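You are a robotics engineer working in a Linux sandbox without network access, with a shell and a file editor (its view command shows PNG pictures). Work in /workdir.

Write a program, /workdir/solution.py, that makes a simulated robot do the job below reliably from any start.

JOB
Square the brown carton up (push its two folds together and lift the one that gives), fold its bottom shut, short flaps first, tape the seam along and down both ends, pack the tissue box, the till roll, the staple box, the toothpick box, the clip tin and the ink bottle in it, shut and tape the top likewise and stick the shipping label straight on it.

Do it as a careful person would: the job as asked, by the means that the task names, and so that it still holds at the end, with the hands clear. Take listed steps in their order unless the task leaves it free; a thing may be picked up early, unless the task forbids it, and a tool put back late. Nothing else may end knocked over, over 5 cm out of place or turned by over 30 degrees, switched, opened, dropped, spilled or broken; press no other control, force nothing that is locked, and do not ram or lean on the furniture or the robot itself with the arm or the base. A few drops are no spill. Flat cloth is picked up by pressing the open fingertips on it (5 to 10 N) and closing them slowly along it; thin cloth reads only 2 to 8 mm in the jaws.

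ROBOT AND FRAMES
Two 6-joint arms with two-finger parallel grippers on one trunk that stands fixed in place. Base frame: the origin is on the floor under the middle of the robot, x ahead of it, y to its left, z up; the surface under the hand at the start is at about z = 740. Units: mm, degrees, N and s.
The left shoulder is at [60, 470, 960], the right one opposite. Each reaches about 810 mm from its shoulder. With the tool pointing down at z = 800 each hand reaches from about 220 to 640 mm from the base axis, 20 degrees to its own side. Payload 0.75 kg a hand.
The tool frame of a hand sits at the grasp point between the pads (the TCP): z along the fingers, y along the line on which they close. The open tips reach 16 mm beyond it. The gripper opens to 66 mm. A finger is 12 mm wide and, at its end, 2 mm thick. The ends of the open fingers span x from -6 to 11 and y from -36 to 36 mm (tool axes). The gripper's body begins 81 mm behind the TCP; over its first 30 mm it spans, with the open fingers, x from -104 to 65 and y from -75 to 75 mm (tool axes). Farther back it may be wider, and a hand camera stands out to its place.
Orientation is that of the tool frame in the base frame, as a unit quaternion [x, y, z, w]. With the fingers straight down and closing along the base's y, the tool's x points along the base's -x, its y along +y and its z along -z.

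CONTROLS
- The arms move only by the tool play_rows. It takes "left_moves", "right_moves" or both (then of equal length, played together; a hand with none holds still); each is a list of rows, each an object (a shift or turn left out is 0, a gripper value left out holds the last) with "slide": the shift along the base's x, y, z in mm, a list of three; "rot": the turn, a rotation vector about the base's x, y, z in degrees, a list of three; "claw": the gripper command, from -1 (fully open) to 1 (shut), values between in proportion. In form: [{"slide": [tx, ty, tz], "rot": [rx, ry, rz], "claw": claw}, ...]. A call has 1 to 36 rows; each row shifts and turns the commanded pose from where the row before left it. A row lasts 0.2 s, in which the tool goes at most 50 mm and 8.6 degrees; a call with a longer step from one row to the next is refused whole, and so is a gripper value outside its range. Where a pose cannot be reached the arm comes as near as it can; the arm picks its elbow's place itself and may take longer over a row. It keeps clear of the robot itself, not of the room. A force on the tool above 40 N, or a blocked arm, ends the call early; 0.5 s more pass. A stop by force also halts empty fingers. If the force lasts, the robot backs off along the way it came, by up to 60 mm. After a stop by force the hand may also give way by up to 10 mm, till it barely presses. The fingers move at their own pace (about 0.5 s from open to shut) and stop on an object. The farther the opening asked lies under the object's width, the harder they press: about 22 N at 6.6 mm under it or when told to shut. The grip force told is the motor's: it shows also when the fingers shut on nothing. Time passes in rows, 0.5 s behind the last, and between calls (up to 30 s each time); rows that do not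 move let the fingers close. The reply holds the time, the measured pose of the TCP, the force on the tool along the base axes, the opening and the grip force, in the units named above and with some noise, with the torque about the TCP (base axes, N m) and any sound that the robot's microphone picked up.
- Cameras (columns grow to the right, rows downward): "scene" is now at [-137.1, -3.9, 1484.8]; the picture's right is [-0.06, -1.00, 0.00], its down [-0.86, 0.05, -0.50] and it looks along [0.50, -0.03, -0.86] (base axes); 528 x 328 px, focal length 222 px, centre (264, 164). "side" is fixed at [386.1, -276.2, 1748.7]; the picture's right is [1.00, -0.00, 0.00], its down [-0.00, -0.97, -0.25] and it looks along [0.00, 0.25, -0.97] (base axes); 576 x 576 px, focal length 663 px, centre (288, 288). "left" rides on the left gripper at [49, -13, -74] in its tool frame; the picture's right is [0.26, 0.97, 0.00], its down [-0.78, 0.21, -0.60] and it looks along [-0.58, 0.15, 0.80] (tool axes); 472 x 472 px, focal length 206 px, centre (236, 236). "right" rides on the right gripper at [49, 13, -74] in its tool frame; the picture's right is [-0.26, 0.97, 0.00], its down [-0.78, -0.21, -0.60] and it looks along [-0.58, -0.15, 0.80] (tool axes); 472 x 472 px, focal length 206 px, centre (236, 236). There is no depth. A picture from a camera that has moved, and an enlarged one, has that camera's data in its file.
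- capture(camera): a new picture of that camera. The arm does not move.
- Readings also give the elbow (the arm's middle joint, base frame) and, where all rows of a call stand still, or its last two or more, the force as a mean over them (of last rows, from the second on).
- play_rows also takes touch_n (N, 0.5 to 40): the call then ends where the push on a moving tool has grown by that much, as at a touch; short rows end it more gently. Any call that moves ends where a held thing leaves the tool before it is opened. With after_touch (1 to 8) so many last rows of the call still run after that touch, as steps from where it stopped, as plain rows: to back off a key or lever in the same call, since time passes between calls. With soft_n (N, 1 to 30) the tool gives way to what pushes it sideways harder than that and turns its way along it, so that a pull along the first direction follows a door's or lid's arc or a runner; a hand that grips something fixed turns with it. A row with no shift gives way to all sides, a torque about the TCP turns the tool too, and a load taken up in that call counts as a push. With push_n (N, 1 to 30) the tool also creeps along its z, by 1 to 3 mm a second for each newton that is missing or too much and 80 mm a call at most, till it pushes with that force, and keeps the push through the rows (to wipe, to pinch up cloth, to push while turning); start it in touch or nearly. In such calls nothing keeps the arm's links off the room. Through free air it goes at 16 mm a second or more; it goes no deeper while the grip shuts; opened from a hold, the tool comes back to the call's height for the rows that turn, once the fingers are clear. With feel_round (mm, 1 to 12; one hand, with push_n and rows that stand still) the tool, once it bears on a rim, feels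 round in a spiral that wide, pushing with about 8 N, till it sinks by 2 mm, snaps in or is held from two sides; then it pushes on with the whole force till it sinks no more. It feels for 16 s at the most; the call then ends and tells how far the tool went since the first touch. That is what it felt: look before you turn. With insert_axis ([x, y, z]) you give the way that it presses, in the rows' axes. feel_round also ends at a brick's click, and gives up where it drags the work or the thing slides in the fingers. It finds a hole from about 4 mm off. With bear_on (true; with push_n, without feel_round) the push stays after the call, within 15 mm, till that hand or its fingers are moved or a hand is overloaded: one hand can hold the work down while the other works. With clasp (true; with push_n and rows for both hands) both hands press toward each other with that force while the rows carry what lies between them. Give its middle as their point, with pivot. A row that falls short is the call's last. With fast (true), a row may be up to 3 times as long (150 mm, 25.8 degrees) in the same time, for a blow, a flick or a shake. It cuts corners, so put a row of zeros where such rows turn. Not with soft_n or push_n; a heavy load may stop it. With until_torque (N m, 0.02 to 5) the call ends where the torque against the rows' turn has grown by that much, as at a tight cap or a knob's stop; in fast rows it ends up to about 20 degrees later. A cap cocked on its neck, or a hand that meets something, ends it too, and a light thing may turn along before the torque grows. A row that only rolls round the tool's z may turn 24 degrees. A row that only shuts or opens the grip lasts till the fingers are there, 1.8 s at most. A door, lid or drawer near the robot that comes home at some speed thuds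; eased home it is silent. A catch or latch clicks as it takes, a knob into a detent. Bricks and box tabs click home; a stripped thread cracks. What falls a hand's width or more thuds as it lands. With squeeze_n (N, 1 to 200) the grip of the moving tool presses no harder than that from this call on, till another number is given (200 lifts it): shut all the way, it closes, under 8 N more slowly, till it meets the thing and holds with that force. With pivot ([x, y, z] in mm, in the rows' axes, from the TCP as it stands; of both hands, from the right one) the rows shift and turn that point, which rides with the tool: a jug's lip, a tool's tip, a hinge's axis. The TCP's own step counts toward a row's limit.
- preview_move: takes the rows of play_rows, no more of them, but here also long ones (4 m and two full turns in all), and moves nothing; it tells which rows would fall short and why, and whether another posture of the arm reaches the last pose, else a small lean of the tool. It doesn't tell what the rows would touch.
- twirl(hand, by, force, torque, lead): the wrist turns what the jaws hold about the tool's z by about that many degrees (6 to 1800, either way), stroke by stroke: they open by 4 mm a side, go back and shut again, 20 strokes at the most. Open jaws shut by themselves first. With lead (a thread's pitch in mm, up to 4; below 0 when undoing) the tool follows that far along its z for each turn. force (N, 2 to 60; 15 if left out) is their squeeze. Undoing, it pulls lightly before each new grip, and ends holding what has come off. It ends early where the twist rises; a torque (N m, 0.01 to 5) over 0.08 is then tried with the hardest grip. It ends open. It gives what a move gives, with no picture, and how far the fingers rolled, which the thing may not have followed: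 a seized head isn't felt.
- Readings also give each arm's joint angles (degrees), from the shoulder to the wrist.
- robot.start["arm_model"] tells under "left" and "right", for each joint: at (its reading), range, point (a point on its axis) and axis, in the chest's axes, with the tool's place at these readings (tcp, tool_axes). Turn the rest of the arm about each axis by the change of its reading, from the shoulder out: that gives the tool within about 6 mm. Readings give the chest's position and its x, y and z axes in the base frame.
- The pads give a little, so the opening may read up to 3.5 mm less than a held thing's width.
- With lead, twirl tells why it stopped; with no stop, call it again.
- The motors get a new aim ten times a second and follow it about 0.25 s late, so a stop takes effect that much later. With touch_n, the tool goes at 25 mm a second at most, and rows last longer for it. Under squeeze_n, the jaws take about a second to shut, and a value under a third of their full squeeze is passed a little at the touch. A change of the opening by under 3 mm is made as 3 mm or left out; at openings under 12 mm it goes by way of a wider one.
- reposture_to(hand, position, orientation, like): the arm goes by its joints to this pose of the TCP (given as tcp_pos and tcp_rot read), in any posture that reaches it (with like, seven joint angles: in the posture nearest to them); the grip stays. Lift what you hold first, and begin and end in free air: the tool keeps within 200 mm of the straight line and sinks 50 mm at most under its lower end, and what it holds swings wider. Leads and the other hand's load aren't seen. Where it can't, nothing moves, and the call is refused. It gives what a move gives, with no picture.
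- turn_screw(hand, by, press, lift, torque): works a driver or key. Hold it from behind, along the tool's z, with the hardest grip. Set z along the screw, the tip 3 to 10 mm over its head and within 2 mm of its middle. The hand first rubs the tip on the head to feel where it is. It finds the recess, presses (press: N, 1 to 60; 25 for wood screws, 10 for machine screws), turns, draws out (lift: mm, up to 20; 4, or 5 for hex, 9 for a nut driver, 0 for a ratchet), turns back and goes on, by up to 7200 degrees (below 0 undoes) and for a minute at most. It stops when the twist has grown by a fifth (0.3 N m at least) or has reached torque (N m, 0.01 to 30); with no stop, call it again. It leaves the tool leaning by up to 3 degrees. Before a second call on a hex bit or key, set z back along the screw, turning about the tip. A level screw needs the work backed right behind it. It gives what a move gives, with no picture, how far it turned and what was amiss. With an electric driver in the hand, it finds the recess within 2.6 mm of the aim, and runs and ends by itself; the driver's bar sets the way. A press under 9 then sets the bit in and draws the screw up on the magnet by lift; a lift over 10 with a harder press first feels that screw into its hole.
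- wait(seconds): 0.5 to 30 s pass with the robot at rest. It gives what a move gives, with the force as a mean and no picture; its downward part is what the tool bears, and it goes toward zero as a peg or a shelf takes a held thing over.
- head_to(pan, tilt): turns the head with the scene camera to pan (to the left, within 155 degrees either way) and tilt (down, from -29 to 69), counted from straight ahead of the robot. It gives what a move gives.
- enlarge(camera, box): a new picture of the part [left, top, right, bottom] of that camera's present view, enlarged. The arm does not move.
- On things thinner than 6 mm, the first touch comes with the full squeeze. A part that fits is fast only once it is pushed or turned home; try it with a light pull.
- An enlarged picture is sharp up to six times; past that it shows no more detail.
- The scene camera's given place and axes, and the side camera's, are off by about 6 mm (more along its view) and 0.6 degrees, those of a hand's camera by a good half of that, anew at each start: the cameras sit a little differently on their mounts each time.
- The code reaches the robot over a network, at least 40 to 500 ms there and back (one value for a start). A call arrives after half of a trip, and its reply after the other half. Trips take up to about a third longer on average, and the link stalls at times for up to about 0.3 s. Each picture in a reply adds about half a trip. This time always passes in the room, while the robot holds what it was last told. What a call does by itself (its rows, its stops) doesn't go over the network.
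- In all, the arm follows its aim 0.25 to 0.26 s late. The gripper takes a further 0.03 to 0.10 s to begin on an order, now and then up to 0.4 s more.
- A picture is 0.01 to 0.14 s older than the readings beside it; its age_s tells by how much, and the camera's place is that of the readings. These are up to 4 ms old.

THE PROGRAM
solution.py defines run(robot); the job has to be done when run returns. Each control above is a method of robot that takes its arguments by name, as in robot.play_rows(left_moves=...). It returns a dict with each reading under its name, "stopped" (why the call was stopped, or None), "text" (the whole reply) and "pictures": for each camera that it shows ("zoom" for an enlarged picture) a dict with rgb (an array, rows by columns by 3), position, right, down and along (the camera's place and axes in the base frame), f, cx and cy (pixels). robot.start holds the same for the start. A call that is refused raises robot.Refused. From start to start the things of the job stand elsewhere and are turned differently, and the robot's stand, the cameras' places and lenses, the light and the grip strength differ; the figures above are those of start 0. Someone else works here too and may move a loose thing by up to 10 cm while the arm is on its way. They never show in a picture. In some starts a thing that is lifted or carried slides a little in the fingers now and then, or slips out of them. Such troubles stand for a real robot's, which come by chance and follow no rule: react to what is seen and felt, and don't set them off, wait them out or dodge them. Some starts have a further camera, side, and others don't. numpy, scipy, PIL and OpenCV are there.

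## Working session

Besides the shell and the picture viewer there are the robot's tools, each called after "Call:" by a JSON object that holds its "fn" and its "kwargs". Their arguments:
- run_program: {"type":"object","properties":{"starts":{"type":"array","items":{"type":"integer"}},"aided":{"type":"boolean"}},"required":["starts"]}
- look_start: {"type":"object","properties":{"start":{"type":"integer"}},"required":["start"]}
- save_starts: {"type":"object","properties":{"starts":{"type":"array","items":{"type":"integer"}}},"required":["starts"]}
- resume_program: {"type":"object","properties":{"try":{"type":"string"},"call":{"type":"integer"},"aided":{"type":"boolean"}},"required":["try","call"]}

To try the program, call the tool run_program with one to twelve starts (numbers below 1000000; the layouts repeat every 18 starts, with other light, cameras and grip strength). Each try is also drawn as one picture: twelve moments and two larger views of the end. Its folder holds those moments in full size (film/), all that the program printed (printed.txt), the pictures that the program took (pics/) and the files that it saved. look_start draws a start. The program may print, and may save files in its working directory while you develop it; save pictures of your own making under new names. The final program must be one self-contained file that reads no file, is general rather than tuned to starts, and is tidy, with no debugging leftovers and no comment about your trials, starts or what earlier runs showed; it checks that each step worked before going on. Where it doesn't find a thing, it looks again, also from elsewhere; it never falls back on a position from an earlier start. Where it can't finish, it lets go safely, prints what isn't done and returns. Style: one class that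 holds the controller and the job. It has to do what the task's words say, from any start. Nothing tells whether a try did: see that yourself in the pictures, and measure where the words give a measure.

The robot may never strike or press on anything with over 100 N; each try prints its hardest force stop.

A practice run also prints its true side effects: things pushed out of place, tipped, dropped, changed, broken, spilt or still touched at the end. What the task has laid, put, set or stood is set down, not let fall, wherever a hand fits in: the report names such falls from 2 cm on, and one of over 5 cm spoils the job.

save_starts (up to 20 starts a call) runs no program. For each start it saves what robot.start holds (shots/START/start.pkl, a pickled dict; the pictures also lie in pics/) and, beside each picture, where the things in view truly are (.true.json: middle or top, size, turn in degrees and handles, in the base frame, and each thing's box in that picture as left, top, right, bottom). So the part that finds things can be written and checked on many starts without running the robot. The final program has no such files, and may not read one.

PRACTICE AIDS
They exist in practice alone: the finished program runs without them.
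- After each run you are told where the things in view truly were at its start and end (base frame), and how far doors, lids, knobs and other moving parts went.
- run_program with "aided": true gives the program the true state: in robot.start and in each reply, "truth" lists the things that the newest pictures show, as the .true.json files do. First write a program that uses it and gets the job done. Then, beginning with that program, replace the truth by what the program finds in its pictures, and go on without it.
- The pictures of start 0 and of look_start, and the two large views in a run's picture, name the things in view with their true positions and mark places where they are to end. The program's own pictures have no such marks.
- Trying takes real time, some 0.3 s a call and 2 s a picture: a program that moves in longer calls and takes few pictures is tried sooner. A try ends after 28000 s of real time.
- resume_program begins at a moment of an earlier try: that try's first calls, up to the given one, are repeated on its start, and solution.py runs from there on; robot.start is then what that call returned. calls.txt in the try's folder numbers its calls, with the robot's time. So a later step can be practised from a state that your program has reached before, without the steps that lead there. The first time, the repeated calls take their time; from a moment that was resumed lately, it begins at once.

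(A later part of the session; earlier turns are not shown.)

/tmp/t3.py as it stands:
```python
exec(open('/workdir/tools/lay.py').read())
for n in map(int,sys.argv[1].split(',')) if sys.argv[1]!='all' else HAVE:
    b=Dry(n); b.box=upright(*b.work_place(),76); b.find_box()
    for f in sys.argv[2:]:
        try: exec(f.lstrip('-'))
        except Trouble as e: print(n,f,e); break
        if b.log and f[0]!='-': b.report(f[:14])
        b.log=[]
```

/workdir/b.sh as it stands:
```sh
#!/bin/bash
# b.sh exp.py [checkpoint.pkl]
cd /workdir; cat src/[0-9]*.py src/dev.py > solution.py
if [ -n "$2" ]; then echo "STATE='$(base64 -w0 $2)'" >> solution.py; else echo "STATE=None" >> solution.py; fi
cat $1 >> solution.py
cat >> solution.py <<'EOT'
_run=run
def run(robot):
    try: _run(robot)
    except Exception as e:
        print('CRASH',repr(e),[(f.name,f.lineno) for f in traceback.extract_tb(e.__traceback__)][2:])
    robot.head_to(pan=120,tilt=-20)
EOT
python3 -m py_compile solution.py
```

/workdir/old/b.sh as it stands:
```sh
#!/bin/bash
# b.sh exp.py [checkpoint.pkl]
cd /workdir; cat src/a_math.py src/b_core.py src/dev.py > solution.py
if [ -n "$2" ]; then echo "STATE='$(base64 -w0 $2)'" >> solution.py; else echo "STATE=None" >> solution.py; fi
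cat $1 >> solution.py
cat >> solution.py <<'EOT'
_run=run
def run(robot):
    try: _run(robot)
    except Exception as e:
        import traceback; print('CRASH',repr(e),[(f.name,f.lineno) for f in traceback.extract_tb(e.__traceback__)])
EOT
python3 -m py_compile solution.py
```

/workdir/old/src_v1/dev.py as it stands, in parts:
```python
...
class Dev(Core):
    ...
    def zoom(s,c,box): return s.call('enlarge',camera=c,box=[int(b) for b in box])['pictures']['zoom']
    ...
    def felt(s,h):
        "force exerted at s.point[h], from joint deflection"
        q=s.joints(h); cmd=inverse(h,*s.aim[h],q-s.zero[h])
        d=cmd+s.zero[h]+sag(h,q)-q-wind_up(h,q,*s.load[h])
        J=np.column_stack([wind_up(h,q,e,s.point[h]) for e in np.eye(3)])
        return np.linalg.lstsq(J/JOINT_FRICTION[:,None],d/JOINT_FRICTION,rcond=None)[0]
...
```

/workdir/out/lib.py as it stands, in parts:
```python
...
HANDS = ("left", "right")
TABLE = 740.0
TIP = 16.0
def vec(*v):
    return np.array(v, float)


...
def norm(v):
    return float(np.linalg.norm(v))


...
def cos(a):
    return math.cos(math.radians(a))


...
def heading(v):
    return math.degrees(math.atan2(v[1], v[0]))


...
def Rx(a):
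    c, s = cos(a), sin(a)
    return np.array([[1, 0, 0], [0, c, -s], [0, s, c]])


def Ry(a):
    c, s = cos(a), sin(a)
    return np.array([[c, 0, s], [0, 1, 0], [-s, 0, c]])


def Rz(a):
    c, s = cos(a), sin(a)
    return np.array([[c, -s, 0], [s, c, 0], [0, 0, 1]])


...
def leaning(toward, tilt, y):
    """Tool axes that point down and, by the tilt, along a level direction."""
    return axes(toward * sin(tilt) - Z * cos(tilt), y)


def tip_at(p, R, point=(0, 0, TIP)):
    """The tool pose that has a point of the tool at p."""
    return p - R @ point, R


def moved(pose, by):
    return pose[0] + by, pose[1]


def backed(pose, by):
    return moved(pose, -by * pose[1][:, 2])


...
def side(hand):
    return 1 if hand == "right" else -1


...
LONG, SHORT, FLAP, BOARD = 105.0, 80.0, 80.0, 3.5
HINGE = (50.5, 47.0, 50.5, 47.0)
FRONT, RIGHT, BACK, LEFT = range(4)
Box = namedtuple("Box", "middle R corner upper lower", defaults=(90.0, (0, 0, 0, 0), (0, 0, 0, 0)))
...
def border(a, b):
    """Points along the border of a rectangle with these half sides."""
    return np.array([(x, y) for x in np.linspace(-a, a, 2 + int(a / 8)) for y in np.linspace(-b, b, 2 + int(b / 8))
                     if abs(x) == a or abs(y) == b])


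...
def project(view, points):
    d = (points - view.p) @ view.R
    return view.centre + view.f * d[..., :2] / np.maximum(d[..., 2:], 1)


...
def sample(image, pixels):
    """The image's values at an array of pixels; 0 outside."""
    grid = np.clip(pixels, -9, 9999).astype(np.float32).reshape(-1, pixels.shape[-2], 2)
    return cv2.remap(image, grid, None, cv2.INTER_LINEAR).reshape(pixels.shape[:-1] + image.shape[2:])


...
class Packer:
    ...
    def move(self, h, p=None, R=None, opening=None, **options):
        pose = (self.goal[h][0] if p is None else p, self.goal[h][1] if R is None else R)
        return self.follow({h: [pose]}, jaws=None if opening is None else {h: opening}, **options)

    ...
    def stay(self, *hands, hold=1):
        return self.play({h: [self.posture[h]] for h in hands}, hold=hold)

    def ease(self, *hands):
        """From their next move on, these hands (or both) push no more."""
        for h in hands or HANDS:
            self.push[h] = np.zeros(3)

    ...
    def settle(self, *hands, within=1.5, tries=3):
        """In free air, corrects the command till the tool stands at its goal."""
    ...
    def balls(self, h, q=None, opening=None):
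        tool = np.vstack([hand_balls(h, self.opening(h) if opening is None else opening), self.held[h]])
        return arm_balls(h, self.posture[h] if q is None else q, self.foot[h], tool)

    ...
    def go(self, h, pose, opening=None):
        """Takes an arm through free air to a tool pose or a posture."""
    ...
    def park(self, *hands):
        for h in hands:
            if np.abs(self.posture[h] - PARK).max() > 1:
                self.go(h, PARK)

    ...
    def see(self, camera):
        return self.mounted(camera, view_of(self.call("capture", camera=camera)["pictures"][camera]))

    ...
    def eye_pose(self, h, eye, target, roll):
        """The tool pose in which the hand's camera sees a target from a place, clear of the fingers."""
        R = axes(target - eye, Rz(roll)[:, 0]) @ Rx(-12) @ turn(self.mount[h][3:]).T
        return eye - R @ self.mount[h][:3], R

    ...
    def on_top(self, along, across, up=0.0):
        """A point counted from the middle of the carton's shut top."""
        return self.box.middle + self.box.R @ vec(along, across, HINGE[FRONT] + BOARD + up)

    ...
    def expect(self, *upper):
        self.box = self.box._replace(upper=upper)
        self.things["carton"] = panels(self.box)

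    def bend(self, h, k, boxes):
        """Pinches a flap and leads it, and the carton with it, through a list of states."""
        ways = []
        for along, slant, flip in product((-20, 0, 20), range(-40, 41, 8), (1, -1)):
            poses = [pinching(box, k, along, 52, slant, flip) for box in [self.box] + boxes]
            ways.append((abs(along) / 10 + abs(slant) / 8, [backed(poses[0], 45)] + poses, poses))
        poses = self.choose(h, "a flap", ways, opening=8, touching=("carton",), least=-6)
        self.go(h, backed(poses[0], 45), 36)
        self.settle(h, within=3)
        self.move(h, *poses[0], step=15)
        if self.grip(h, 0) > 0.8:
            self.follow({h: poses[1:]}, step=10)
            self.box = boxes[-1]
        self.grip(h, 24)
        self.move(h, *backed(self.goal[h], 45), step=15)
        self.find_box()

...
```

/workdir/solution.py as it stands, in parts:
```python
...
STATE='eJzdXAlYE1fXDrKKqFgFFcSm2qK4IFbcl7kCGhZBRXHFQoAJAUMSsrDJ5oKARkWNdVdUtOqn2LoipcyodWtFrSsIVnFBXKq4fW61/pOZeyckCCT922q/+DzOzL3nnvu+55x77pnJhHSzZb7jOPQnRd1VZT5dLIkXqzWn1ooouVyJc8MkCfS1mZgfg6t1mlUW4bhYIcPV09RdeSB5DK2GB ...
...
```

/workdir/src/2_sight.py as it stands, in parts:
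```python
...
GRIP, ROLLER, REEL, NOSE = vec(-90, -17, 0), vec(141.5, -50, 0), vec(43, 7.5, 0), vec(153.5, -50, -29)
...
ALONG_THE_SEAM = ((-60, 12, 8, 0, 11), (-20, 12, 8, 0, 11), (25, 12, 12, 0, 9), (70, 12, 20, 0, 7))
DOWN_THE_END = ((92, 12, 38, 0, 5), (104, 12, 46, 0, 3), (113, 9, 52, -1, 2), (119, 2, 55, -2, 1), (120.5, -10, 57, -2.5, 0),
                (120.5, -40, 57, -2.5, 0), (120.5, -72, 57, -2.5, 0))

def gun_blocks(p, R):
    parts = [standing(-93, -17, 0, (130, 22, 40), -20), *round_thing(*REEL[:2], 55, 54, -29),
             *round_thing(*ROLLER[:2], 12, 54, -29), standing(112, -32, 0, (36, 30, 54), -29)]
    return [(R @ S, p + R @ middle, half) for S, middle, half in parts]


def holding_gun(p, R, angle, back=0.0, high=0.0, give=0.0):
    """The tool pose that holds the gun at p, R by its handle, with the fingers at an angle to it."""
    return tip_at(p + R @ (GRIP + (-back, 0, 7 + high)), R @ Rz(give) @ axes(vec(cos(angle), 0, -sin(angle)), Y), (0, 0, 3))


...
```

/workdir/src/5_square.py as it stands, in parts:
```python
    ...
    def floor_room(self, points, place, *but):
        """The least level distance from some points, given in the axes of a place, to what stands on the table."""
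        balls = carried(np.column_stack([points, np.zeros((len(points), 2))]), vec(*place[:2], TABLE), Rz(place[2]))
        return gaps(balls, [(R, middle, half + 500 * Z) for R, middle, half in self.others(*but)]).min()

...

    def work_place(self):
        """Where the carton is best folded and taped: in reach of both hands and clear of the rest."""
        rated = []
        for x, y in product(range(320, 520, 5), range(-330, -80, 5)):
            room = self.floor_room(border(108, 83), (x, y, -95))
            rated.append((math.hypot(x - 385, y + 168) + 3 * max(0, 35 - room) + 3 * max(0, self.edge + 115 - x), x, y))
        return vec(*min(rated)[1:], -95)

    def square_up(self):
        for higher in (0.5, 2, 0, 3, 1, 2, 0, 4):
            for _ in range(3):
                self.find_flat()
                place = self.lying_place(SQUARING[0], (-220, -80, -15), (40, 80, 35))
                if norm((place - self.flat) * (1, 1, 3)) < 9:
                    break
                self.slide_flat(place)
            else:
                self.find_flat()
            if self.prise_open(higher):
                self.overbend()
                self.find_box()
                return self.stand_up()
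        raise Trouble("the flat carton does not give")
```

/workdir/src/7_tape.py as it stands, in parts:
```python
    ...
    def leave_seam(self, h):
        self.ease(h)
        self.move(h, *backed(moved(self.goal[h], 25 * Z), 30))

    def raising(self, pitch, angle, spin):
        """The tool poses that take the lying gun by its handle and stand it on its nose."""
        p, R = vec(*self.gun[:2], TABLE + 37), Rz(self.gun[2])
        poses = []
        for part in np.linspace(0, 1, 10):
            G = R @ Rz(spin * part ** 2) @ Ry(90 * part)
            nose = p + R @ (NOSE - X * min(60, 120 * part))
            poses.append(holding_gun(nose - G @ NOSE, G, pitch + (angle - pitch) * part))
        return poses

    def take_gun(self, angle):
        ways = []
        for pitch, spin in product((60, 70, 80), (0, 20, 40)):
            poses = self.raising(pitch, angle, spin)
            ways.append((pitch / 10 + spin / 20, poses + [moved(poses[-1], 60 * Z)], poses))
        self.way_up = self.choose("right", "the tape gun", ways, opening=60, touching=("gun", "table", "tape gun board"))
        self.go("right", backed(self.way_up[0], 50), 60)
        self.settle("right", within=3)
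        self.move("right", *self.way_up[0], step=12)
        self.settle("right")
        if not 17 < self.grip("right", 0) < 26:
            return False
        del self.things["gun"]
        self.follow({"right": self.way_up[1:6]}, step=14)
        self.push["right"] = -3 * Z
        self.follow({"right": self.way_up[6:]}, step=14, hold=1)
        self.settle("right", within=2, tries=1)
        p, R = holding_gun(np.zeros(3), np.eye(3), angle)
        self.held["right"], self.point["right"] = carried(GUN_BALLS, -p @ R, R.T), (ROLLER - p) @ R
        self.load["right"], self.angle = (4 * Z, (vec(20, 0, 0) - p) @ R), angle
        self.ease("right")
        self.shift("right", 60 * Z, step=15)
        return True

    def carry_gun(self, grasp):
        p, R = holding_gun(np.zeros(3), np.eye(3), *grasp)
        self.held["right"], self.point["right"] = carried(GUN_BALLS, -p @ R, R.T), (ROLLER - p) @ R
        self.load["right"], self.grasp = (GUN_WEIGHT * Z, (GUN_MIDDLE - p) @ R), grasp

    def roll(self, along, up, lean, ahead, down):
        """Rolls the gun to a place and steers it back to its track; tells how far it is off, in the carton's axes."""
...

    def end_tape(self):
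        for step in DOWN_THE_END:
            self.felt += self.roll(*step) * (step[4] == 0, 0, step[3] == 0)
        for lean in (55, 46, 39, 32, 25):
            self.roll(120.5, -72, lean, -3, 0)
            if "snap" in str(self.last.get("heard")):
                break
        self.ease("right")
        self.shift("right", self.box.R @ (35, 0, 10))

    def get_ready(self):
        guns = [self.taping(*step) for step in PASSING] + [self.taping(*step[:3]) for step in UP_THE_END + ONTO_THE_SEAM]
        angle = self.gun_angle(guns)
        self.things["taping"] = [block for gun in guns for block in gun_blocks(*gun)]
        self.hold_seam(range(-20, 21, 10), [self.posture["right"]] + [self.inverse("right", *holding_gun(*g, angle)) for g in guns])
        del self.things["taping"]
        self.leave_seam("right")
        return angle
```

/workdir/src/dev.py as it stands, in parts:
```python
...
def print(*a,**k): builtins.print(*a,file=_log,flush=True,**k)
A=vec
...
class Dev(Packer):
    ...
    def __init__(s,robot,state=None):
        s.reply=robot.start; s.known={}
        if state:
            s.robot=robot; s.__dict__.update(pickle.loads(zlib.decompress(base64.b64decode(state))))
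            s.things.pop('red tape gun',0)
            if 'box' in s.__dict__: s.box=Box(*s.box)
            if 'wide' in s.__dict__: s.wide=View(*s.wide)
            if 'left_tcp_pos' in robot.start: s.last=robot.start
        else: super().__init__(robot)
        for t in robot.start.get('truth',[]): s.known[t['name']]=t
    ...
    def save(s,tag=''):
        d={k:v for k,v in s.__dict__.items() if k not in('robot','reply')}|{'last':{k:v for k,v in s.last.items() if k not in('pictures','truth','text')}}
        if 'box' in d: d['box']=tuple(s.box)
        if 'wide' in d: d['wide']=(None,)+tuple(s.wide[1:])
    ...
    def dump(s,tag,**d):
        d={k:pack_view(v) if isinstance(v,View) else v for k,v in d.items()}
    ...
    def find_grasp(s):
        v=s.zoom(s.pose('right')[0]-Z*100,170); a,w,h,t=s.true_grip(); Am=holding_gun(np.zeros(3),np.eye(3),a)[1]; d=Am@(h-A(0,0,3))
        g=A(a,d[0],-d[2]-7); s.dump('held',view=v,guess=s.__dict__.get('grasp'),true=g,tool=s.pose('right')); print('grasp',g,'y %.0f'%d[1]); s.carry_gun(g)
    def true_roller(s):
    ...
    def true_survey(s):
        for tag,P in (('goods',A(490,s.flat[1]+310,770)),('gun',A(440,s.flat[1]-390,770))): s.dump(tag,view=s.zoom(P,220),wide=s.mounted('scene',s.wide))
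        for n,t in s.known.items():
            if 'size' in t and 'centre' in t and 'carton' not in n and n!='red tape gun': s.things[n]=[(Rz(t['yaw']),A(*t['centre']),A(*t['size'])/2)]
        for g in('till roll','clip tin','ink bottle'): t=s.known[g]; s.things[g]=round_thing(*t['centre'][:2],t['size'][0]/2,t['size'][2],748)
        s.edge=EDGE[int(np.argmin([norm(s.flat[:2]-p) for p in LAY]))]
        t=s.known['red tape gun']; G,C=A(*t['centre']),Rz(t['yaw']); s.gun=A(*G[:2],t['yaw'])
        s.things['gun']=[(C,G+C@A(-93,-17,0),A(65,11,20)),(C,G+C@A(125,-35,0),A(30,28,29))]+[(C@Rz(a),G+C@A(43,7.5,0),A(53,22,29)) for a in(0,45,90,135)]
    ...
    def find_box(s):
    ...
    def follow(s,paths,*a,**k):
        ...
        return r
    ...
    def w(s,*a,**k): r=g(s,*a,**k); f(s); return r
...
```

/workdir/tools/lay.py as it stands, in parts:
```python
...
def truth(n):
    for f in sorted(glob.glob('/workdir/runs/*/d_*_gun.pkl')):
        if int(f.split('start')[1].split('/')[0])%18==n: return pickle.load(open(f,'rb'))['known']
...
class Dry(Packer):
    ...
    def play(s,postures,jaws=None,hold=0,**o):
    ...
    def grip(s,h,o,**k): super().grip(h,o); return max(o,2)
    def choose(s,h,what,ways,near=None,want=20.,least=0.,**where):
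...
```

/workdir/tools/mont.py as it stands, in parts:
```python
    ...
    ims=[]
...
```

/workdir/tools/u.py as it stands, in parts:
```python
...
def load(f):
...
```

View /workdir/out/m.png

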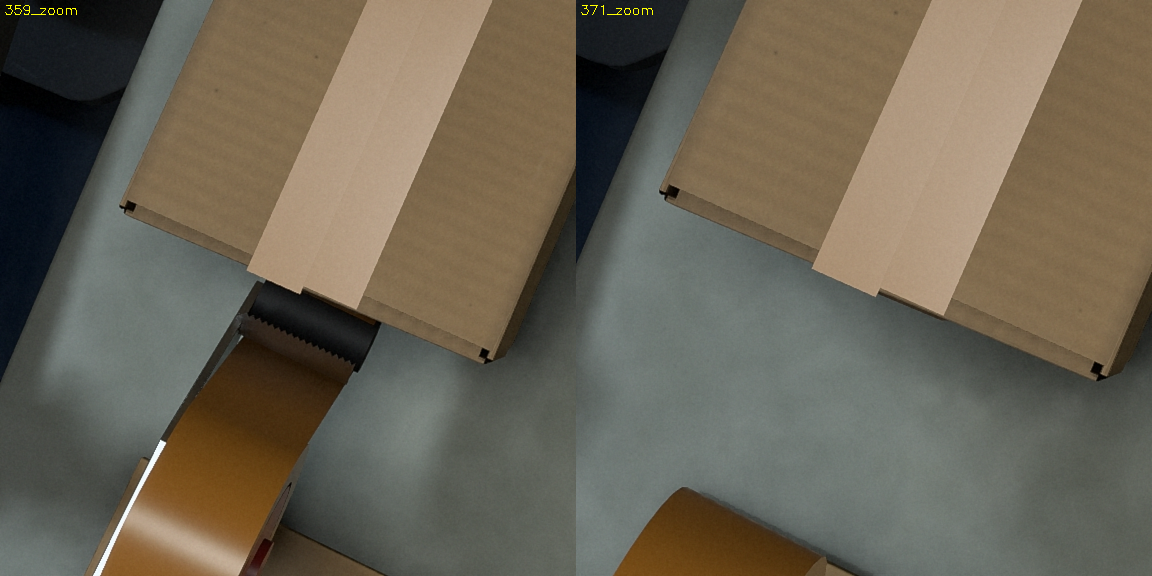

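```bash
cd /workdir
python3 - <<'E'
import re
s=open('src/7_tape.py').read()
a=s.index('    def raising'); b=s.index('    def carry_gun')
s=s[:a]+'''    def raising(self, place, tilts, *grasp):
        """The tool poses that hold the lying gun by its handle and raise it on its nose."""
        p, R = vec(*place[:2], TABLE + 37), Rz(place[2])
        return [holding_gun(p + R @ (NOSE - Ry(rise) @ NOSE), R @ Ry(rise), 90 - rise - tilt, *grasp)
                for rise, tilt in zip(range(0, 61, 10), np.linspace(*tilts, 7))]

    def hang_gun(self, angle):
        """Tilts the hand and slackens the grip, so that the gun swings down to an angle to the fingers."""
        tilt, ways = 7 * np.sign(self.grasp[0] - angle) - angle, []
        for x, spin in product((400, 440, 480), (0, 20, 40)):
            pose = vec(x, np.clip(self.gun[1], -560, -440), 1070), Rz(spin) @ leaning(X, tilt, Y)
            ways.append((spin / 10 + norm(pose[0] - self.goal["right"][0]) / 20, [pose], pose))
        self.move("right", *self.choose("right", "hang the gun", ways, touching=("table", "tape gun board")), step=15, swing=3)
        for force in (7, 200):
            self.play({"right": [self.posture["right"]]}, jaws={"right": 0}, hold=5, squeeze_n=force)
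        self.carry_gun((angle, *self.grasp[1:]))
        self.find_grasp()

    def take_gun(self, angle):
        ways = [(tilt / 5, poses, poses) for tilt in (10, 20, 30) for poses in [self.raising(self.gun, (tilt, 25))]]
        poses = self.choose("right", "the tape gun", ways, opening=60, touching=("gun", "table", "tape gun board"))
        self.go("right", backed(poses[0], 50), 60)
        self.settle("right", within=3)
        self.move("right", *poses[0], step=12)
        self.settle("right")
        if not 17 < self.grip("right", 0) < 26:
            return False
        del self.things["gun"]
        self.carry_gun((5, 0, 0))
        self.follow({"right": poses[1:] + [moved(poses[-1], 70 * Z)]}, step=14)
        self.hang_gun(angle)
        return True

    def put_gun_back(self):
        self.hang_gun(-6)
        poses = self.raising(self.gun_home, (20, 36), *self.grasp[1:])[::-1]
        self.move("right", *moved(poses[0], 25 * Z), step=15, swing=3)
        self.settle("right", within=3)
        self.held["right"], self.load["right"], self.point["right"] = np.zeros((0, 4)), np.zeros((2, 3)), vec(0, 0, TIP)
        self.follow({"right": poses}, step=10, swing=3, hold=1)
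        self.settle("right")
        self.grip("right", 60)
        self.move("right", *backed(poses[-1], 70), step=15)
        self.gun = self.gun_home
        self.find_gun()

'''+s[b:]
a=s.index('    def end_tape'); b=s.index('    def get_ready')
s=s[:a]+'''    def end_tape(self):
        """Rolls the tape down the right end and cuts it."""
        for step in TO_THE_EDGE:
            self.felt[2] += np.clip(self.roll(*step)[2], -4, 4)
        for step in ROUND_THE_EDGE:
            self.roll(*step)
        for step in DOWN_THE_END:
            self.felt[0] += np.clip(self.roll(*step)[0], -6, 6)
        for lean in (65, 52, 45, 38, 31, 25):
            self.roll(*DOWN_THE_END[-1][:2], lean, -3, 0)
            if "snap" in str(self.last.get("heard")):
                break
        self.ease("right")
        self.follow({"right": [moved(self.goal["right"], self.box.R @ by) for by in ((35, 0, 10), (80, 0, 60))]})

'''+s[b:]
open('src/7_tape.py','w').write(s)
s=open('src/2_sight.py').read()
a=s.index('DOWN_THE_END ='); b=s.index('\n\n\ndef gun_blocks')
s=s[:a]+'''TO_THE_EDGE = ((92, 12, 40, 0, 5), (96, 12, 58, 0, 4), (100, 12, 60, 0, 4))
ROUND_THE_EDGE = ((130, 14, 66, 0, 0), (138, 0, 74, 0, 0), (136, -22, 80, 0, 0))
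DOWN_THE_END = ((120.5, -22, 80, -1.5, 0), (120.5, -22, 80, -4, 0), (120.5, -35, 80, -4, 0), (120.5, -48, 80, -4, 0),
                (120.5, -60, 80, -4, 0))'''+s[b:]
open('src/2_sight.py','w').write(s)
s=open('src/dev.py').read()
s=s.replace("""        v=s.zoom(s.pose('right')[0]-Z*100,170); a,w,h,t""","""        v=s.see('right'); a,w,h,t""").replace("true=g,tool","true=g,wag=w,tool")
s=s.replace("""        t=s.known['red tape gun']; G,C""","""        s.set_gun(); s.gun_home=s.gun
    def find_gun(s):
        s.dump('gun',view=s.zoom(A(*s.gun[:2],770),200),balls=np.vstack([s.balls(h) for h in HANDS])); g=s.gun; s.set_gun(); t=s.known['red tape gun']; print(f'[{s.n}] gun off',s.gun-g,t['centre'][2],t.get('tilt'))
    def set_gun(s):
        t=s.known['red tape gun']; G,C""")
s=s.replace("s.things.pop('red tape gun',0)","s.things.pop('red tape gun',0); s.__dict__.setdefault('gun_home',s.gun)")
open('src/dev.py','w').write(s)
E
sed -i 's/d_\*_gun.pkl/d_*_goods.pkl/g' tools/lay.py; python3 - <<'E'
import glob,pickle
f=sorted(glob.glob('/workdir/runs/*/d_*_goods.pkl'))[0]; print(list(pickle.load(open(f,'rb'))['known']))
E
sed -i 's/d_\*_goods.pkl/d_*_gun.pkl/g' tools/lay.py
python3 /tmp/t3.py all '-b.find_grasp=b.find_gun=lambda:0; b.gun_home=b.gun; b.box=b.box._replace(corner=90); b.expect(90,90,90,90); b.grip=lambda h,o:(Dry.grip(b,h,o),22)[1]' 'b.take_gun(-43)' 'b.put_gun_back()' | cut -d'|' -f1,3
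```

```text
['tissue box', 'brown carton inside', 'till roll', 'staple box', 'toothpick box', 'clip tin', 'ink bottle', 'shipping label', 'brown carton left bottom flap', 'brown carton front bottom flap', 'brown carton left wall', 'brown carton back bottom flap', 'brown carton back wall', 'label feeder', 'brown carton left top flap', 'brown carton front top flap', 'red tape gun', 'tape gun board', 'brown carton back top flap', 'brown carton', 'brown carton right bottom flap', 'goods board', 'brown carton right wall', 'brown carton right top flap']
0 b.take_gun(-43 | r sl 15@11/53 [ -6 3 153 8 15 -19] q2max 153 cl -78 table arms 838@0 
0 b.put_gun_back | r sl 5@65/72 [ -9 2 159 97 5 -109] q2max 161 cl 15 trunk arms 834@71 
1 b.take_gun(-43 | r sl 26@11/53 [ -6 18 125 3 26 -10] q2max 126 cl -78 table arms 841@0 
1 b.put_gun_back | r sl 12@64/71 [ -7 16 133 15 12 -22] q2max 136 cl 10 sheet arms 843@0 
2 b.take_gun(-43 | r sl 21@11/53 [-23 10 140 12 21 -35] q2max 141 cl -78 table arms 829@50 
2 b.put_gun_back | r sl 11@65/72 [-26 9 147 55 11 -81] q2max 148 cl 23 tape gu arms 830@0 
3 b.take_gun(-43 | r sl 26@12/54 [ 15 18 127 -7 26 23] q2max 127 cl -78 table arms 797@29 
3 b.put_gun_back | r sl 13@64/71 [ 17 16 134 -29 13 46] q2max 136 cl 7 sheet arms 794@70 
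4 b.take_gun(-43 | r sl 27@42/57 [ 0 31 51 2 74 -4] q2max 119 cl -78 table arms 842@54 
4 b.put_gun_back | r sl 19@64/71 [ -1 24 117 6 19 -10] q2max 120 cl 10 sheet arms 842@0 
5 b.take_gun(-43 | r sl 24@11/53 [-32 13 136 15 24 -49] q2max 136 cl -78 table arms 839@0 
5 b.put_gun_back | r sl 17@65/72 [-37 12 142 49 17 -87] q2max 143 cl 23 tape gu arms 842@0 
6 b.take_gun(-43 | r sl 19@11/53 [ -7 9 142 3 19 -9] q2max 142 cl -78 table arms 839@0 
6 b.put_gun_back | r sl 4@64/71 [ -8 8 149 33 4 -39] q2max 151 cl 23 tape gu arms 840@0 
7 b.take_gun(-43 | r sl 22@11/53 [ -8 13 136 -1 22 3] q2max 136 cl -78 table arms 840@0 
7 b.put_gun_back | r sl 6@65/72 [ -8 11 143 -7 6 8] q2max 145 cl 23 tape gu arms 841@0 
8 b.take_gun(-43 | r sl 17@11/53 [ -6 7 146 -1 17 2] q2max 146 cl -78 table arms 839@0 
8 b.put_gun_back | r sl 2@64/71 [ -6 5 153 -15 2 16] q2max 154 cl 23 tape gu arms 841@70 
9 b.take_gun(-43 | r sl 17@11/53 [ -4 7 145 1 17 -2] q2max 145 cl -78 table arms 839@0 
9 b.put_gun_back | r sl 2@64/71 [ -4 6 152 17 2 -19] q2max 154 cl 23 tape gu arms 842@70 
10 b.take_gun(-43 | r sl 19@11/53 [ 0 10 141 -5 19 15] q2max 141 cl -78 table arms 840@0 
10 b.put_gun_back | r sl 6@64/71 [ 2 8 148 -43 6 54] q2max 150 cl 23 tape gu arms 843@3 
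11 b.take_gun(-43 | r sl 23@11/53 [-19 13 135 9 23 -27] q2max 135 cl -78 table arms 840@0 
11 b.put_gun_back | r sl 11@64/71 [-22 12 141 42 11 -62] q2max 143 cl 23 tape gu arms 841@0 
13 b.take_gun(-43 | r sl 31@11/54 [-30 19 123 14 31 -56] q2max 124 cl -78 table arms 841@51 
13 b.put_gun_back | r sl 24@65/72 [-35 18 129 39 24 -83] q2max 130 cl 23 tape gu arms 842@0 
16 b.take_gun(-43 | r sl 32@51/54 [-19 -13 116 28 32 -36] q2max 116 cl -78 table arms 841@51 
16 b.put_gun_back | r sl 23@65/72 [-24 22 122 31 23 -62] q2max 124 cl 16 sheet arms 842@0 
```

```bash
cd /workdir && python3 - <<'E'
s=open('src/7_tape.py').read()
s=s.replace("for tilt in (10, 20, 30) for poses in [self.raising(self.gun, (tilt, 25))]]","for tilt in (0, 10, 20) for poses in [self.raising(self.gun, (tilt, 15))]]")
s=s.replace("self.carry_gun((5, 0, 0))","self.carry_gun((15, 0, 0))").replace("self.hang_gun(-6)","self.hang_gun(10)").replace("(20, 36), *self.grasp","(0, 20), *self.grasp")
open('src/7_tape.py','w').write(s)
E
python3 /tmp/t3.py 0,4,8,16 '-b.find_grasp=b.find_gun=lambda:0; b.gun_home=b.gun; b.box=b.box._replace(corner=90); b.expect(90,90,90,90); b.grip=lambda h,o:(Dry.grip(b,h,o),22)[1]' 'b.take_gun(-43)' 'b.put_gun_back()' | cut -d'|' -f1,3
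cat > e.py <<'E'
def run(robot):
    b=Dev(robot,STATE); h='right'; Dev.verbose=True; Dev.cs=lambda s:0
    b.leave_seam('left'); b.find_grasp()
    b.put_gun_back(); Dev.verbose=False; b.park('left'); b.find_box(); b.save()
    for h,s in (('right',1),('left',-1)):
        p=b.choose(h,'look',[(0,[p],p) for r in range(0,360,20) for p in [b.eye_pose(h,b.on_top(s*220,0,70),b.on_top(s*108,0,-30),r)]])
        b.go(h,p); w=b.see(h); b.park(h)
        P=np.array([[b.on_top(s*108.5,y,z) for y in np.arange(-90,90,.5)] for z in np.arange(10,-110,-.5)]); cv2.imwrite(h+'_wall.png',sample(w.rgb,project(w,P))[...,::-1])
E
./b.sh e.py runs/081_start10/ck_313.pkl
```

```text
0 b.take_gun(-43 | r sl 28@11/56 [ -5 6 146 0 28 -10] q2max 146 cl -78 table arms 839@0 
0 b.put_gun_back | r sl 17@22/77 [ 1 8 80 0 109 1] q2max 146 cl 24 tape gu arms 834@22 
4 b.take_gun(-43) the right arm does not reach [ 647. -463. 1050.]
8 b.take_gun(-43 | r sl 29@53/56 [ -6 -24 125 9 29 -11] q2max 138 cl -78 table arms 838@53 
8 b.put_gun_back | r sl 17@22/77 [ -3 8 80 -1 109 -3] q2max 138 cl 24 tape gu arms 839@0 
16 b.take_gun(-43 | r sl 28@41/57 [-13 29 52 6 86 -24] q2max 116 cl -78 table arms 841@54 
16 b.put_gun_back | r sl 17@22/78 [-13 10 78 -4 109 -13] q2max 115 cl 16 sheet arms 841@0 
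```

Call:
{"fn": "resume_program", "kwargs": {"try": "081_start10", "call": 313, "aided": true}}

```text
start 10: the program ran to its end; ended at 606 s after 22 calls; force stops 0; side effects: none; picture: runs/082_start10/film.png
truly, at the start (base frame, mm): tissue box middle [453.0, 236.0, 768.0], turned 7.0 degrees; brown carton inside top [436.0, -119.0, 823.0], turned -101.0 degrees; till roll middle [473.0, 81.0, 776.0], turned -83.0 degrees; staple box middle [357.0, 224.0, 761.0], turned 7.0 degrees; toothpick box middle [377.0, 69.0, 763.0], turned 7.0 degrees; clip tin middle [367.0, 146.0, 762.0], turned -83.0 degrees; ink bottle middle [463.0, 159.0, 779.0], turned -83.0 degrees; shipping label middle [577.0, 173.0, 823.0], turned -83.0 degrees; brown carton left bottom flap middle [399.0, -86.0, 748.0], turned to 0.0 degrees (shut 90.0, open 0.0); brown carton front bottom flap middle [390.0, -110.0, 742.0], turned to 0.0 degrees (shut 90.0, open 0.0); goods board middle [498.0, 163.0, 744.0], turned -83.0 degrees; brown carton left wall middle [485.0, -103.0, 748.0], turned to 2.0 degrees (shut 90.0, open 0.0); brown carton back bottom flap middle [359.0, -267.0, 751.0], turned to 0.0 degrees (shut 90.0, open 0.0); brown carton back wall middle [449.0, -285.0, 751.0], turned to 178.0 degrees (shut 90.0, open 0.0); label feeder middle [603.0, 176.0, 785.0], turned -83.0 degrees; brown carton left top flap middle [570.0, -120.0, 748.0], turned to 0.0 degrees (shut 90.0, open 0.0)
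truly, at the end (base frame, mm): brown carton middle [288.0, -164.0, 871.0], turned -96.0 degrees; tissue box middle [453.0, 238.0, 768.0], turned 7.0 degrees; brown carton inside top [370.0, -173.0, 916.0], turned -96.0 degrees; till roll middle [472.0, 83.0, 776.0], turned -83.0 degrees; staple box middle [357.0, 227.0, 761.0], turned 7.0 degrees; toothpick box middle [375.0, 72.0, 763.0], turned 7.0 degrees; clip tin middle [366.0, 150.0, 762.0], turned -83.0 degrees; ink bottle middle [462.0, 161.0, 779.0], turned -83.0 degrees; shipping label middle [577.0, 174.0, 823.0], turned -83.0 degrees; red tape gun middle [434.0, -470.0, 777.0], turned -10.0 degrees; brown carton right wall middle [358.0, -277.0, 871.0], turned to 91.2 degrees (shut 90.0, open 0.0); brown carton right bottom flap middle [362.0, -237.0, 918.0], turned to 90.0 degrees (shut 90.0, open 0.0); tape gun board middle [441.0, -483.0, 744.0], turned -99.0 degrees; brown carton right top flap middle [358.0, -277.0, 784.0], turned to 0.4 degrees (shut 90.0, open 0.0); brown carton front bottom flap middle [329.0, -168.0, 922.0], turned to 90.3 degrees (shut 90.0, open 0.0); brown carton back bottom flap middle [411.0, -174.0, 922.0], turned to 90.3 degrees (shut 90.0, open 0.0)
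truly, parts that move: brown carton left bottom flap turns from 90 (shut) to 0 (open) degrees: 0 at the start, 0 to 90 on the way, 90 at the end; brown carton front bottom flap turns from 90 (shut) to 0 (open) degrees: 0 at the start, 0 to 90.3 on the way, 90.3 at the end; brown carton left wall turns from 90 (shut) to 0 (open) degrees: 2 at the start, 2 to 91.2 on the way, 91.2 at the end; brown carton back bottom flap turns from 90 (shut) to 0 (open) degrees: 0 at the start, 0 to 90.3 on the way, 90.3 at the end; brown carton back wall turns from 90 (shut) to 0 (open) degrees: 178 at the start, 88.8 to 178 on the way, 88.8 at the end; brown carton left top flap turns from 90 (shut) to 0 (open) degrees: 0 at the start, 0 to 0 on the way, 0 at the end; brown carton right bottom flap turns from 90 (shut) to 0 (open) degrees: 90 at the start, 90 to 90 on the way, 90 at the end; brown carton right wall turns from 90 (shut) to 0 (open) degrees: 91.2 at the start, 91.2 to 91.2 on the way, 91.2 at the end
[ WARN:0@102.758] global loadsave.cpp:1063 imwrite_ Unsupported depth image for selected encoder is fallbacked to CV_8U.
```

```bash
cd /workdir && R=$(ls -d runs/* | tail -1); cut -c1-170 $R/log.txt; python3 tools/mont.py 4 0.8 $R/*_wall.png $(ls $R/pics/*right.png | sort -V | tail -3 | head -2)
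```

```text
[314]  | l e=[ -1  -2 -13] r=1 f=[-1  0  2] op=66
       gun angle -40 wag -5 grip [ 9  0 14] tilt 89 roller [214  -2  -7] low 896.0 op 22.9
grasp [-40.4  13.9  -7.2] y -0
[316]  | r e=[ 2  1 -1] r=1 f=[-1  4  7] op=22
       gun angle -26 wag 1 grip [ 8  0 16] tilt 133 roller [ 350 -138    9] low 860.0 op 21.7
grasp [19.2 21.1  2.7] y 1
[320]  | r e=[1 3 3] r=1 f=[ 0  2 -2] op=22
       gun angle 19 wag 0 grip [ 2  1 25] tilt 50 roller [ 347  313 -102] low 795.0 op 21.7
[321]  | r e=[-1  4  2] r=1 f=[ -1   0 -10] op=22
       gun angle 89 wag -0 grip [-10   1  14] tilt 0 roller [ 296   -2 -149] low 748.0 op 21.7
[325]  | r e=[ 0 -2 -2] r=1 f=[0 0 8] op=60
[326] gun off [-9.  3.  0.] 777.0 0
[328] box [ 370 -171  871] yaw -96 off [-3  6  0] [0 0 1] corner 91 [90 90 90  0] [0 0 0 0]
CHECKPOINT 328  t=586
```

View /workdir/out/m.png

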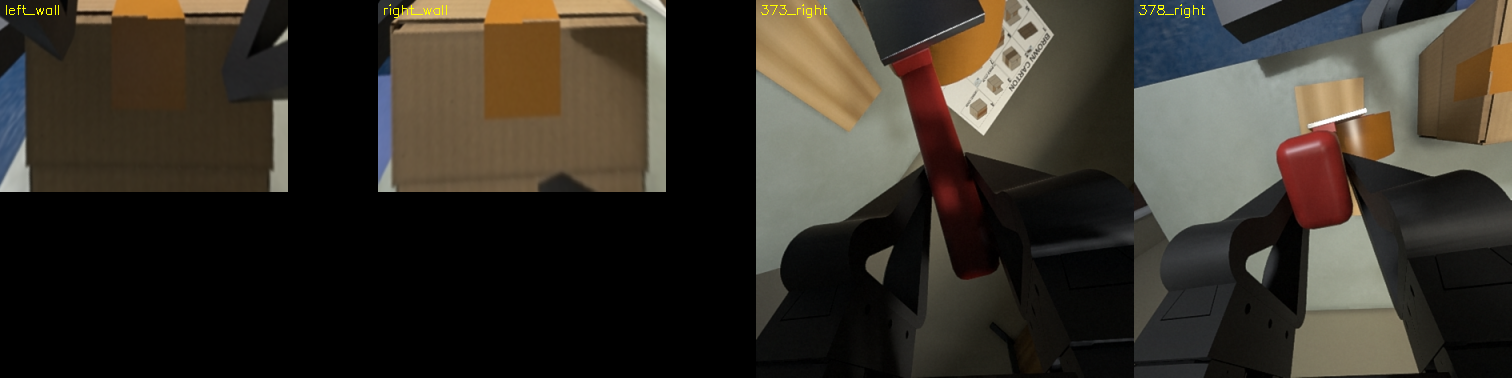

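```bash
cd /workdir
python3 - <<'E'
s=open('src/7_tape.py').read()
a=s.index('        ways = [(tilt / 5, poses'); b=s.index('        poses = self.choose("right", "the tape gun"')
s=s[:a]+'''        ways = []
        for tilts in product((0, 10, 20), (15, 30)):
            poses = self.raising(self.gun, tilts)
            poses.append(moved(poses[-1], (-30, 0, 70)))
            ways.append((sum(tilts) / 5, poses, poses))
'''+s[b:]
s=s.replace("poses[1:] + [moved(poses[-1], 70 * Z)]}","poses[1:]}")
open('src/7_tape.py','w').write(s)
s=open('src/5_square.py').read()
a=s.index('    def work_place'); b=s.index('    def square_up')
s=s[:a]+'''    def work_place(self, best=(385, -168)):
        """The free place for the standing carton that is nearest to the one at which the hands work best."""
        rated = []
        for x, y in product(range(320, 520, 5), range(-420, -80, 5)):
            room = self.floor_room(border(108, 83), (x, y, -95))
            rated.append((math.dist((x, y), best) + 30 * max(0, 35 - room) + 3 * max(0, self.edge + 115 - x), x, y))
        return vec(*min(rated)[1:], -95)

'''+s[b:]
open('src/5_square.py','w').write(s)
E
cat > src/8_pack.py <<'E'

    # ---- turning the carton over and packing it ----

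    def turn_over(self):
        """Clasps the carton's ends between the fingertips of both hands and rolls it onto its taped bottom."""
        box, end = self.box, self.work_place((440, -400))
        start, high = vec(*box.middle[:2], heading(box.R[:, 0])), box.middle[2] - 10 - TABLE
        steps = [(0, 0, high), (0, 0, high + 30)] + [(roll, roll / 180, 175) for roll in range(20, 161, 20)]
        steps += [(180, 1, 120), (180, 1, HINGE[FRONT] + BOARD + 10)]

        def clasping(h, way, flip, tilt):
            poses = []
            for roll, part, z in steps:
                x, y, yaw = start + (end - start) * part
                B, lean = Rz(yaw) @ Rx(way * roll), 90 - (90 - tilt) * cos(roll)
                R = leaning(-side(h) * X, lean, flip * Y)
                at = vec(side(h) * (LONG + BOARD + 6 * abs(cos(lean))), 0, 0)
                poses.append(tip_at(vec(x, y, TABLE + z) + B @ at, B @ R))
            out = side(h) * box.R[:, 0]
            return [moved(poses[0], 20 * out)] + poses + [moved(poses[-1], 25 * out + 10 * Z)]

        paths = {}
        for h in HANDS:
            ways = [(abs(tilt - 55) / 3, poses, poses) for flip, tilt in product((1, -1), (45, 55, 65, 75))
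                    for poses in [clasping(h, self.way, flip, tilt)]]
            paths[h] = self.choose(h, "clasp the carton", ways, opening=60, touching=("carton",))
        for h in HANDS:
            self.go(h, paths[h][0], 60)
        self.settle(*HANDS, within=2)
        self.follow({h: paths[h][1:2] for h in HANDS}, step=6)
        self.push = {h: -side(h) * box.R[:, 0] * 7 for h in HANDS}
        self.stay(*HANDS)
        self.follow({h: paths[h][2:-1] for h in HANDS}, step=10, swing=4, hold=1)
        self.ease()
        self.follow({h: paths[h][-1:] for h in HANDS}, step=8)
        self.box = Box(vec(*end[:2], TABLE + HINGE[FRONT] + BOARD), Rz(end[2]), lower=(90,) * 4)
        self.expect(0, 0, 0, 0)
        self.park(*HANDS)
E
for w in 1 -1; do python3 /tmp/t3.py 0,3,4,10,13,16 "-b.way=$w; b.box=b.box._replace(corner=90); b.expect(90,90,90,90)" 'b.turn_over();print(b.box.middle)'; done
```

```text
   way 6 room [ 31  31  45  42  34  31  28  22  15  15  18 -11 -11  13] [(-11, 'carton'), (45, 'table'), (71, 'toothpick box')]
0 b.turn_over();print(b.box.middle) the left hand finds no way to clasp the carton
[ 485. -155.  794.]
3 b.turn_over(); | l sl 7@85/151 [ 34 63 37 71 77 -53] q2max 108 cl 31 till ro | r sl 34@79/151 [ 0 36 99 72 92 -75] q2max 142 cl 13 gun arms 219@62 
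   way 6 room [ 31  31  45  41  33  30  26  20  10   0   4 -11 -11   9] [(-11, 'carton'), (99, 'staple box'), (101, 'table')]
4 b.turn_over();print(b.box.middle) the left hand finds no way to clasp the carton
   way 7 slack [ 24  23  27  29  26  21  16  10   4   0  -7 -99 -99  -7] None
10 b.turn_over();print(b.box.middle) the left hand finds no way to clasp the carton
   way 7 slack [ 25  23  27  29  25  20  13   5  -5 -99 -99 -99 -99 -99] None
13 b.turn_over();print(b.box.middle) the left hand finds no way to clasp the carton
   way 7 slack [ 21  19  23  25  22  17  10   2 -99 -99 -99 -99 -99 -99] None
16 b.turn_over();print(b.box.middle) the left hand finds no way to clasp the carton
   way 2 room [ 63  43  45  42  34  31  28  22  13   4   8 -11 -11  -6] [(-11, 'carton'), (0, 'toothpick box'), (6, 'goods board')]
0 b.turn_over();print(b.box.middle) the left hand finds no way to clasp the carton
[ 485. -155.  794.]
3 b.turn_over(); | l sl 9@112/151 [ 39 61 48 47 53 100] q2max 108 cl 1 label f | r sl 35@71/151 [ -1 33 112 80 91 -73] q2max 133 cl 13 gun arms 219@71 
   way 1 room [ 56  36  41  39  29  28  26  19   8  -3   2  -7 -11   1] [(-11, 'carton'), (21, 'clip tin'), (25, 'staple box')]
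4 b.turn_over();print(b.box.middle) the left hand finds no way to clasp the carton
   way 2 slack [ 28  26  30  25  17  13  12  14  17  18  12 -99 -99  -6] None
10 b.turn_over();print(b.box.middle) the left hand finds no way to clasp the carton
   way 0 slack [ 31  29  31  20   8   3   7  12  15   9 -99 -99 -99 -99] None
13 b.turn_over();print(b.box.middle) the left hand finds no way to clasp the carton
   way 2 slack [ 24  22  25  19  11   6   6   8  10   8 -99 -99 -99 -99] None
16 b.turn_over();print(b.box.middle) the left hand finds no way to clasp the carton
```

```bash
cd /workdir && python3 - <<'E'
s=open('src/8_pack.py').read()
a=s.index('        box, end = self.box'); b=s.index('        for h in HANDS:\n            self.go')
s=s[:a]+'''        box, high, low = self.box, self.box.middle[2] - 10, TABLE + HINGE[FRONT] + BOARD
        steps = [(0, high), (0, high + 30), *((roll, TABLE + 175) for roll in range(20, 161, 20)), (180, high), (180, low + 10)]
        paths = {}
        self.things.pop("carton")
        for h in HANDS:
            out, ways = side(h) * box.R[:, 0], []
            for flip, tilt in product((1, -1), (45, 55, 65, 75)):
                poses = []
                for roll, z in steps:
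                    lean = 90 - (90 - tilt) * cos(roll)
                    poses.append(tip_at(vec(*box.middle[:2], z) + out * (LONG + BOARD + 6 * abs(cos(lean))),
                                        box.R @ Rx(self.way * roll) @ leaning(-side(h) * X, lean, flip * Y)))
                poses = [moved(poses[0], 20 * out), *poses, moved(poses[-1], 20 * out + 15 * Z)]
                ways.append((abs(tilt - 55) / 3, poses, poses))
            paths[h] = self.choose(h, "clasp the carton", ways, opening=60)
        self.expect(*box.upper)
'''+s[b:]
s=s.replace("Box(vec(*end[:2], TABLE + HINGE[FRONT] + BOARD), Rz(end[2]), lower","Box(vec(*box.middle[:2], low), box.R, lower")
open('src/8_pack.py','w').write(s)
E
for w in 1 -1; do python3 /tmp/t3.py all "-b.way=$w; b.box=b.box._replace(corner=90); b.expect(90,90,90,90)" 'b.turn_over()' | cut -c1-150; done
```

```text
0 b.turn_over() | l sl 20@77/154 [ 39 50 71 92 70 -59] q2max 108 cl 47 clip ti | r sl 23@101/154 [ 2 26 132 81 55 -152] q2max 145 cl 27 gun arms 219@6
1 b.turn_over() | l sl 20@77/154 [ 39 50 71 92 70 -59] q2max 108 cl 21 till ro | r sl 23@101/154 [ 2 26 132 81 55 -152] q2max 145 cl 45 gun arms 219@6
2 b.turn_over() | l sl 17@81/155 [ 39 53 65 86 73 -54] q2max 108 cl 18 till ro | r sl 23@105/155 [ 2 26 132 81 55 -152] q2max 145 cl 64 table arms 219
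3 b.turn_over() | l sl 22@79/156 [ 37 48 76 92 71 -62] q2max 108 cl 31 till ro | r sl 30@55/156 [ 7 6 148 114 59 -29] q2max 148 cl 27 gun arms 219@62 
4 b.turn_over() | l sl 11@77/152 [ 36 59 54 88 72 -50] q2max 108 cl 35 staple | r sl 31@101/152 [ 2 30 120 77 57 -144] q2max 135 cl 41 gun arms 219@73
5 b.turn_over() | l sl 17@81/155 [ 39 53 65 86 73 -54] q2max 108 cl 4 label f | r sl 23@105/155 [ 2 26 132 81 55 -152] q2max 145 cl 64 table arms 219@
6 b.turn_over() | l sl 20@77/154 [ 39 50 71 92 70 -59] q2max 108 cl 14 till ro | r sl 23@101/154 [ 2 26 132 81 55 -152] q2max 145 cl 44 gun arms 219@6
7 b.turn_over() | l sl 16@76/152 [ 38 54 65 90 71 -56] q2max 108 cl 36 clip ti | r sl 26@100/152 [ 2 27 127 79 56 -149] q2max 141 cl 50 gun arms 219@6
8 b.turn_over() | l sl 20@77/154 [ 39 50 71 92 70 -59] q2max 108 cl 40 till ro | r sl 23@101/154 [ 2 26 132 81 55 -152] q2max 145 cl 44 gun arms 219@6
9 b.turn_over() | l sl 20@77/154 [ 39 50 71 92 70 -59] q2max 108 cl 24 label f | r sl 23@101/154 [ 2 26 132 81 55 -152] q2max 145 cl 40 gun arms 219@6
10 b.turn_over() | l sl 20@77/154 [ 39 50 71 92 70 -59] q2max 108 cl 26 toothpi | r sl 23@101/154 [ 2 26 132 81 55 -152] q2max 145 cl 39 gun arms 219@
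11 b.turn_over() | l sl 17@81/155 [ 39 53 65 86 73 -54] q2max 108 cl 0 label f | r sl 23@105/155 [ 2 26 132 81 55 -152] q2max 145 cl 64 table arms 219
13 b.turn_over() | l sl 18@50/155 [52 29 95 97 18 32] q2max 108 cl 10 label f | r sl 22@103/155 [ 2 25 133 82 55 -153] q2max 146 cl 64 table arms 219@
   way 4 room [41 41 71 86 65 41 18 18 41 67 86 49 -1  4] [(-1, 'label feeder'), (0, 'shipping label'), (61, 'table')]
16 b.turn_over() the left hand finds no way to clasp the carton
0 b.turn_over() | l sl 17@68/152 [ 39 53 65 86 73 -54] q2max 108 cl 32 clip ti | r sl 30@92/152 [ 2 6 148 109 61 -28] q2max 148 cl 2 gun arms 219@85 
1 b.turn_over() | l sl 17@68/152 [ 39 53 65 86 73 -54] q2max 108 cl 3 till ro | r sl 30@92/152 [ 2 6 148 109 61 -28] q2max 148 cl 33 gun arms 219@85 
   way 0 room [ 72  74 104 114  85  51  36  36  52  77  98  53  -3  11] [(-3, 'ink bottle'), (23, 'till roll'), (27, 'shipping label')]
2 b.turn_over() the left hand finds no way to clasp the carton
3 b.turn_over() | l sl 20@67/150 [ 37 50 70 86 74 -56] q2max 108 cl 6 till ro | r sl 30@91/150 [ 7 6 148 114 59 -29] q2max 148 cl 17 gun arms 219@84 
4 b.turn_over() | l sl 4@60/149 [ 37 66 28 65 81 -44] q2max 108 cl 32 clip ti | r sl 33@66/149 [ -2 34 104 70 93 -78] q2max 138 cl 21 gun arms 219@83 
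   way 0 room [ 56  57  87 109  97  69  29  21  42  65  86  41 -15   0] [(-15, 'shipping label'), (-11, 'label feeder'), (32, 'ink bottle')]
5 b.turn_over() the left hand finds no way to clasp the carton
6 b.turn_over() | l sl 17@68/152 [ 39 53 65 86 73 -54] q2max 108 cl 6 till ro | r sl 30@92/152 [ 2 6 148 109 61 -28] q2max 148 cl 32 gun arms 219@85 
7 b.turn_over() | l sl 14@67/152 [ 37 56 56 82 74 -50] q2max 108 cl 33 clip ti | r sl 35@75/152 [ -4 31 122 85 91 -73] q2max 141 cl 20 gun arms 219@85
8 b.turn_over() | l sl 17@68/152 [ 39 53 65 86 73 -54] q2max 108 cl 18 till ro | r sl 30@92/152 [ 2 6 148 109 61 -28] q2max 148 cl 32 gun arms 219@85 
9 b.turn_over() | l sl 17@68/152 [ 39 53 65 86 73 -54] q2max 108 cl 16 label f | r sl 30@92/152 [ 2 6 148 109 61 -28] q2max 148 cl 23 gun arms 219@85 
10 b.turn_over() | l sl 17@68/152 [ 39 53 65 86 73 -54] q2max 108 cl 25 till ro | r sl 30@92/152 [ 2 6 148 109 61 -28] q2max 148 cl 17 gun arms 219@85
   way 0 room [ 56  56  86 108  89  52  21  18  47  65  86  41 -15   0] [(-15, 'shipping label'), (-14, 'label feeder'), (59, 'goods board')]
11 b.turn_over() the left hand finds no way to clasp the carton
13 b.turn_over() | l sl 18@98/153 [52 29 95 97 18 32] q2max 108 cl 10 label f | r sl 32@94/153 [ 0 9 146 103 66 -24] q2max 146 cl 39 table arms 219@86
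   way 0 room [ 41  49  76  86  67  41  18  18  41  65  86  41 -15   0] [(-15, 'shipping label'), (-14, 'label feeder'), (54, 'ink bottle')]
16 b.turn_over() the left hand finds no way to clasp the carton
```

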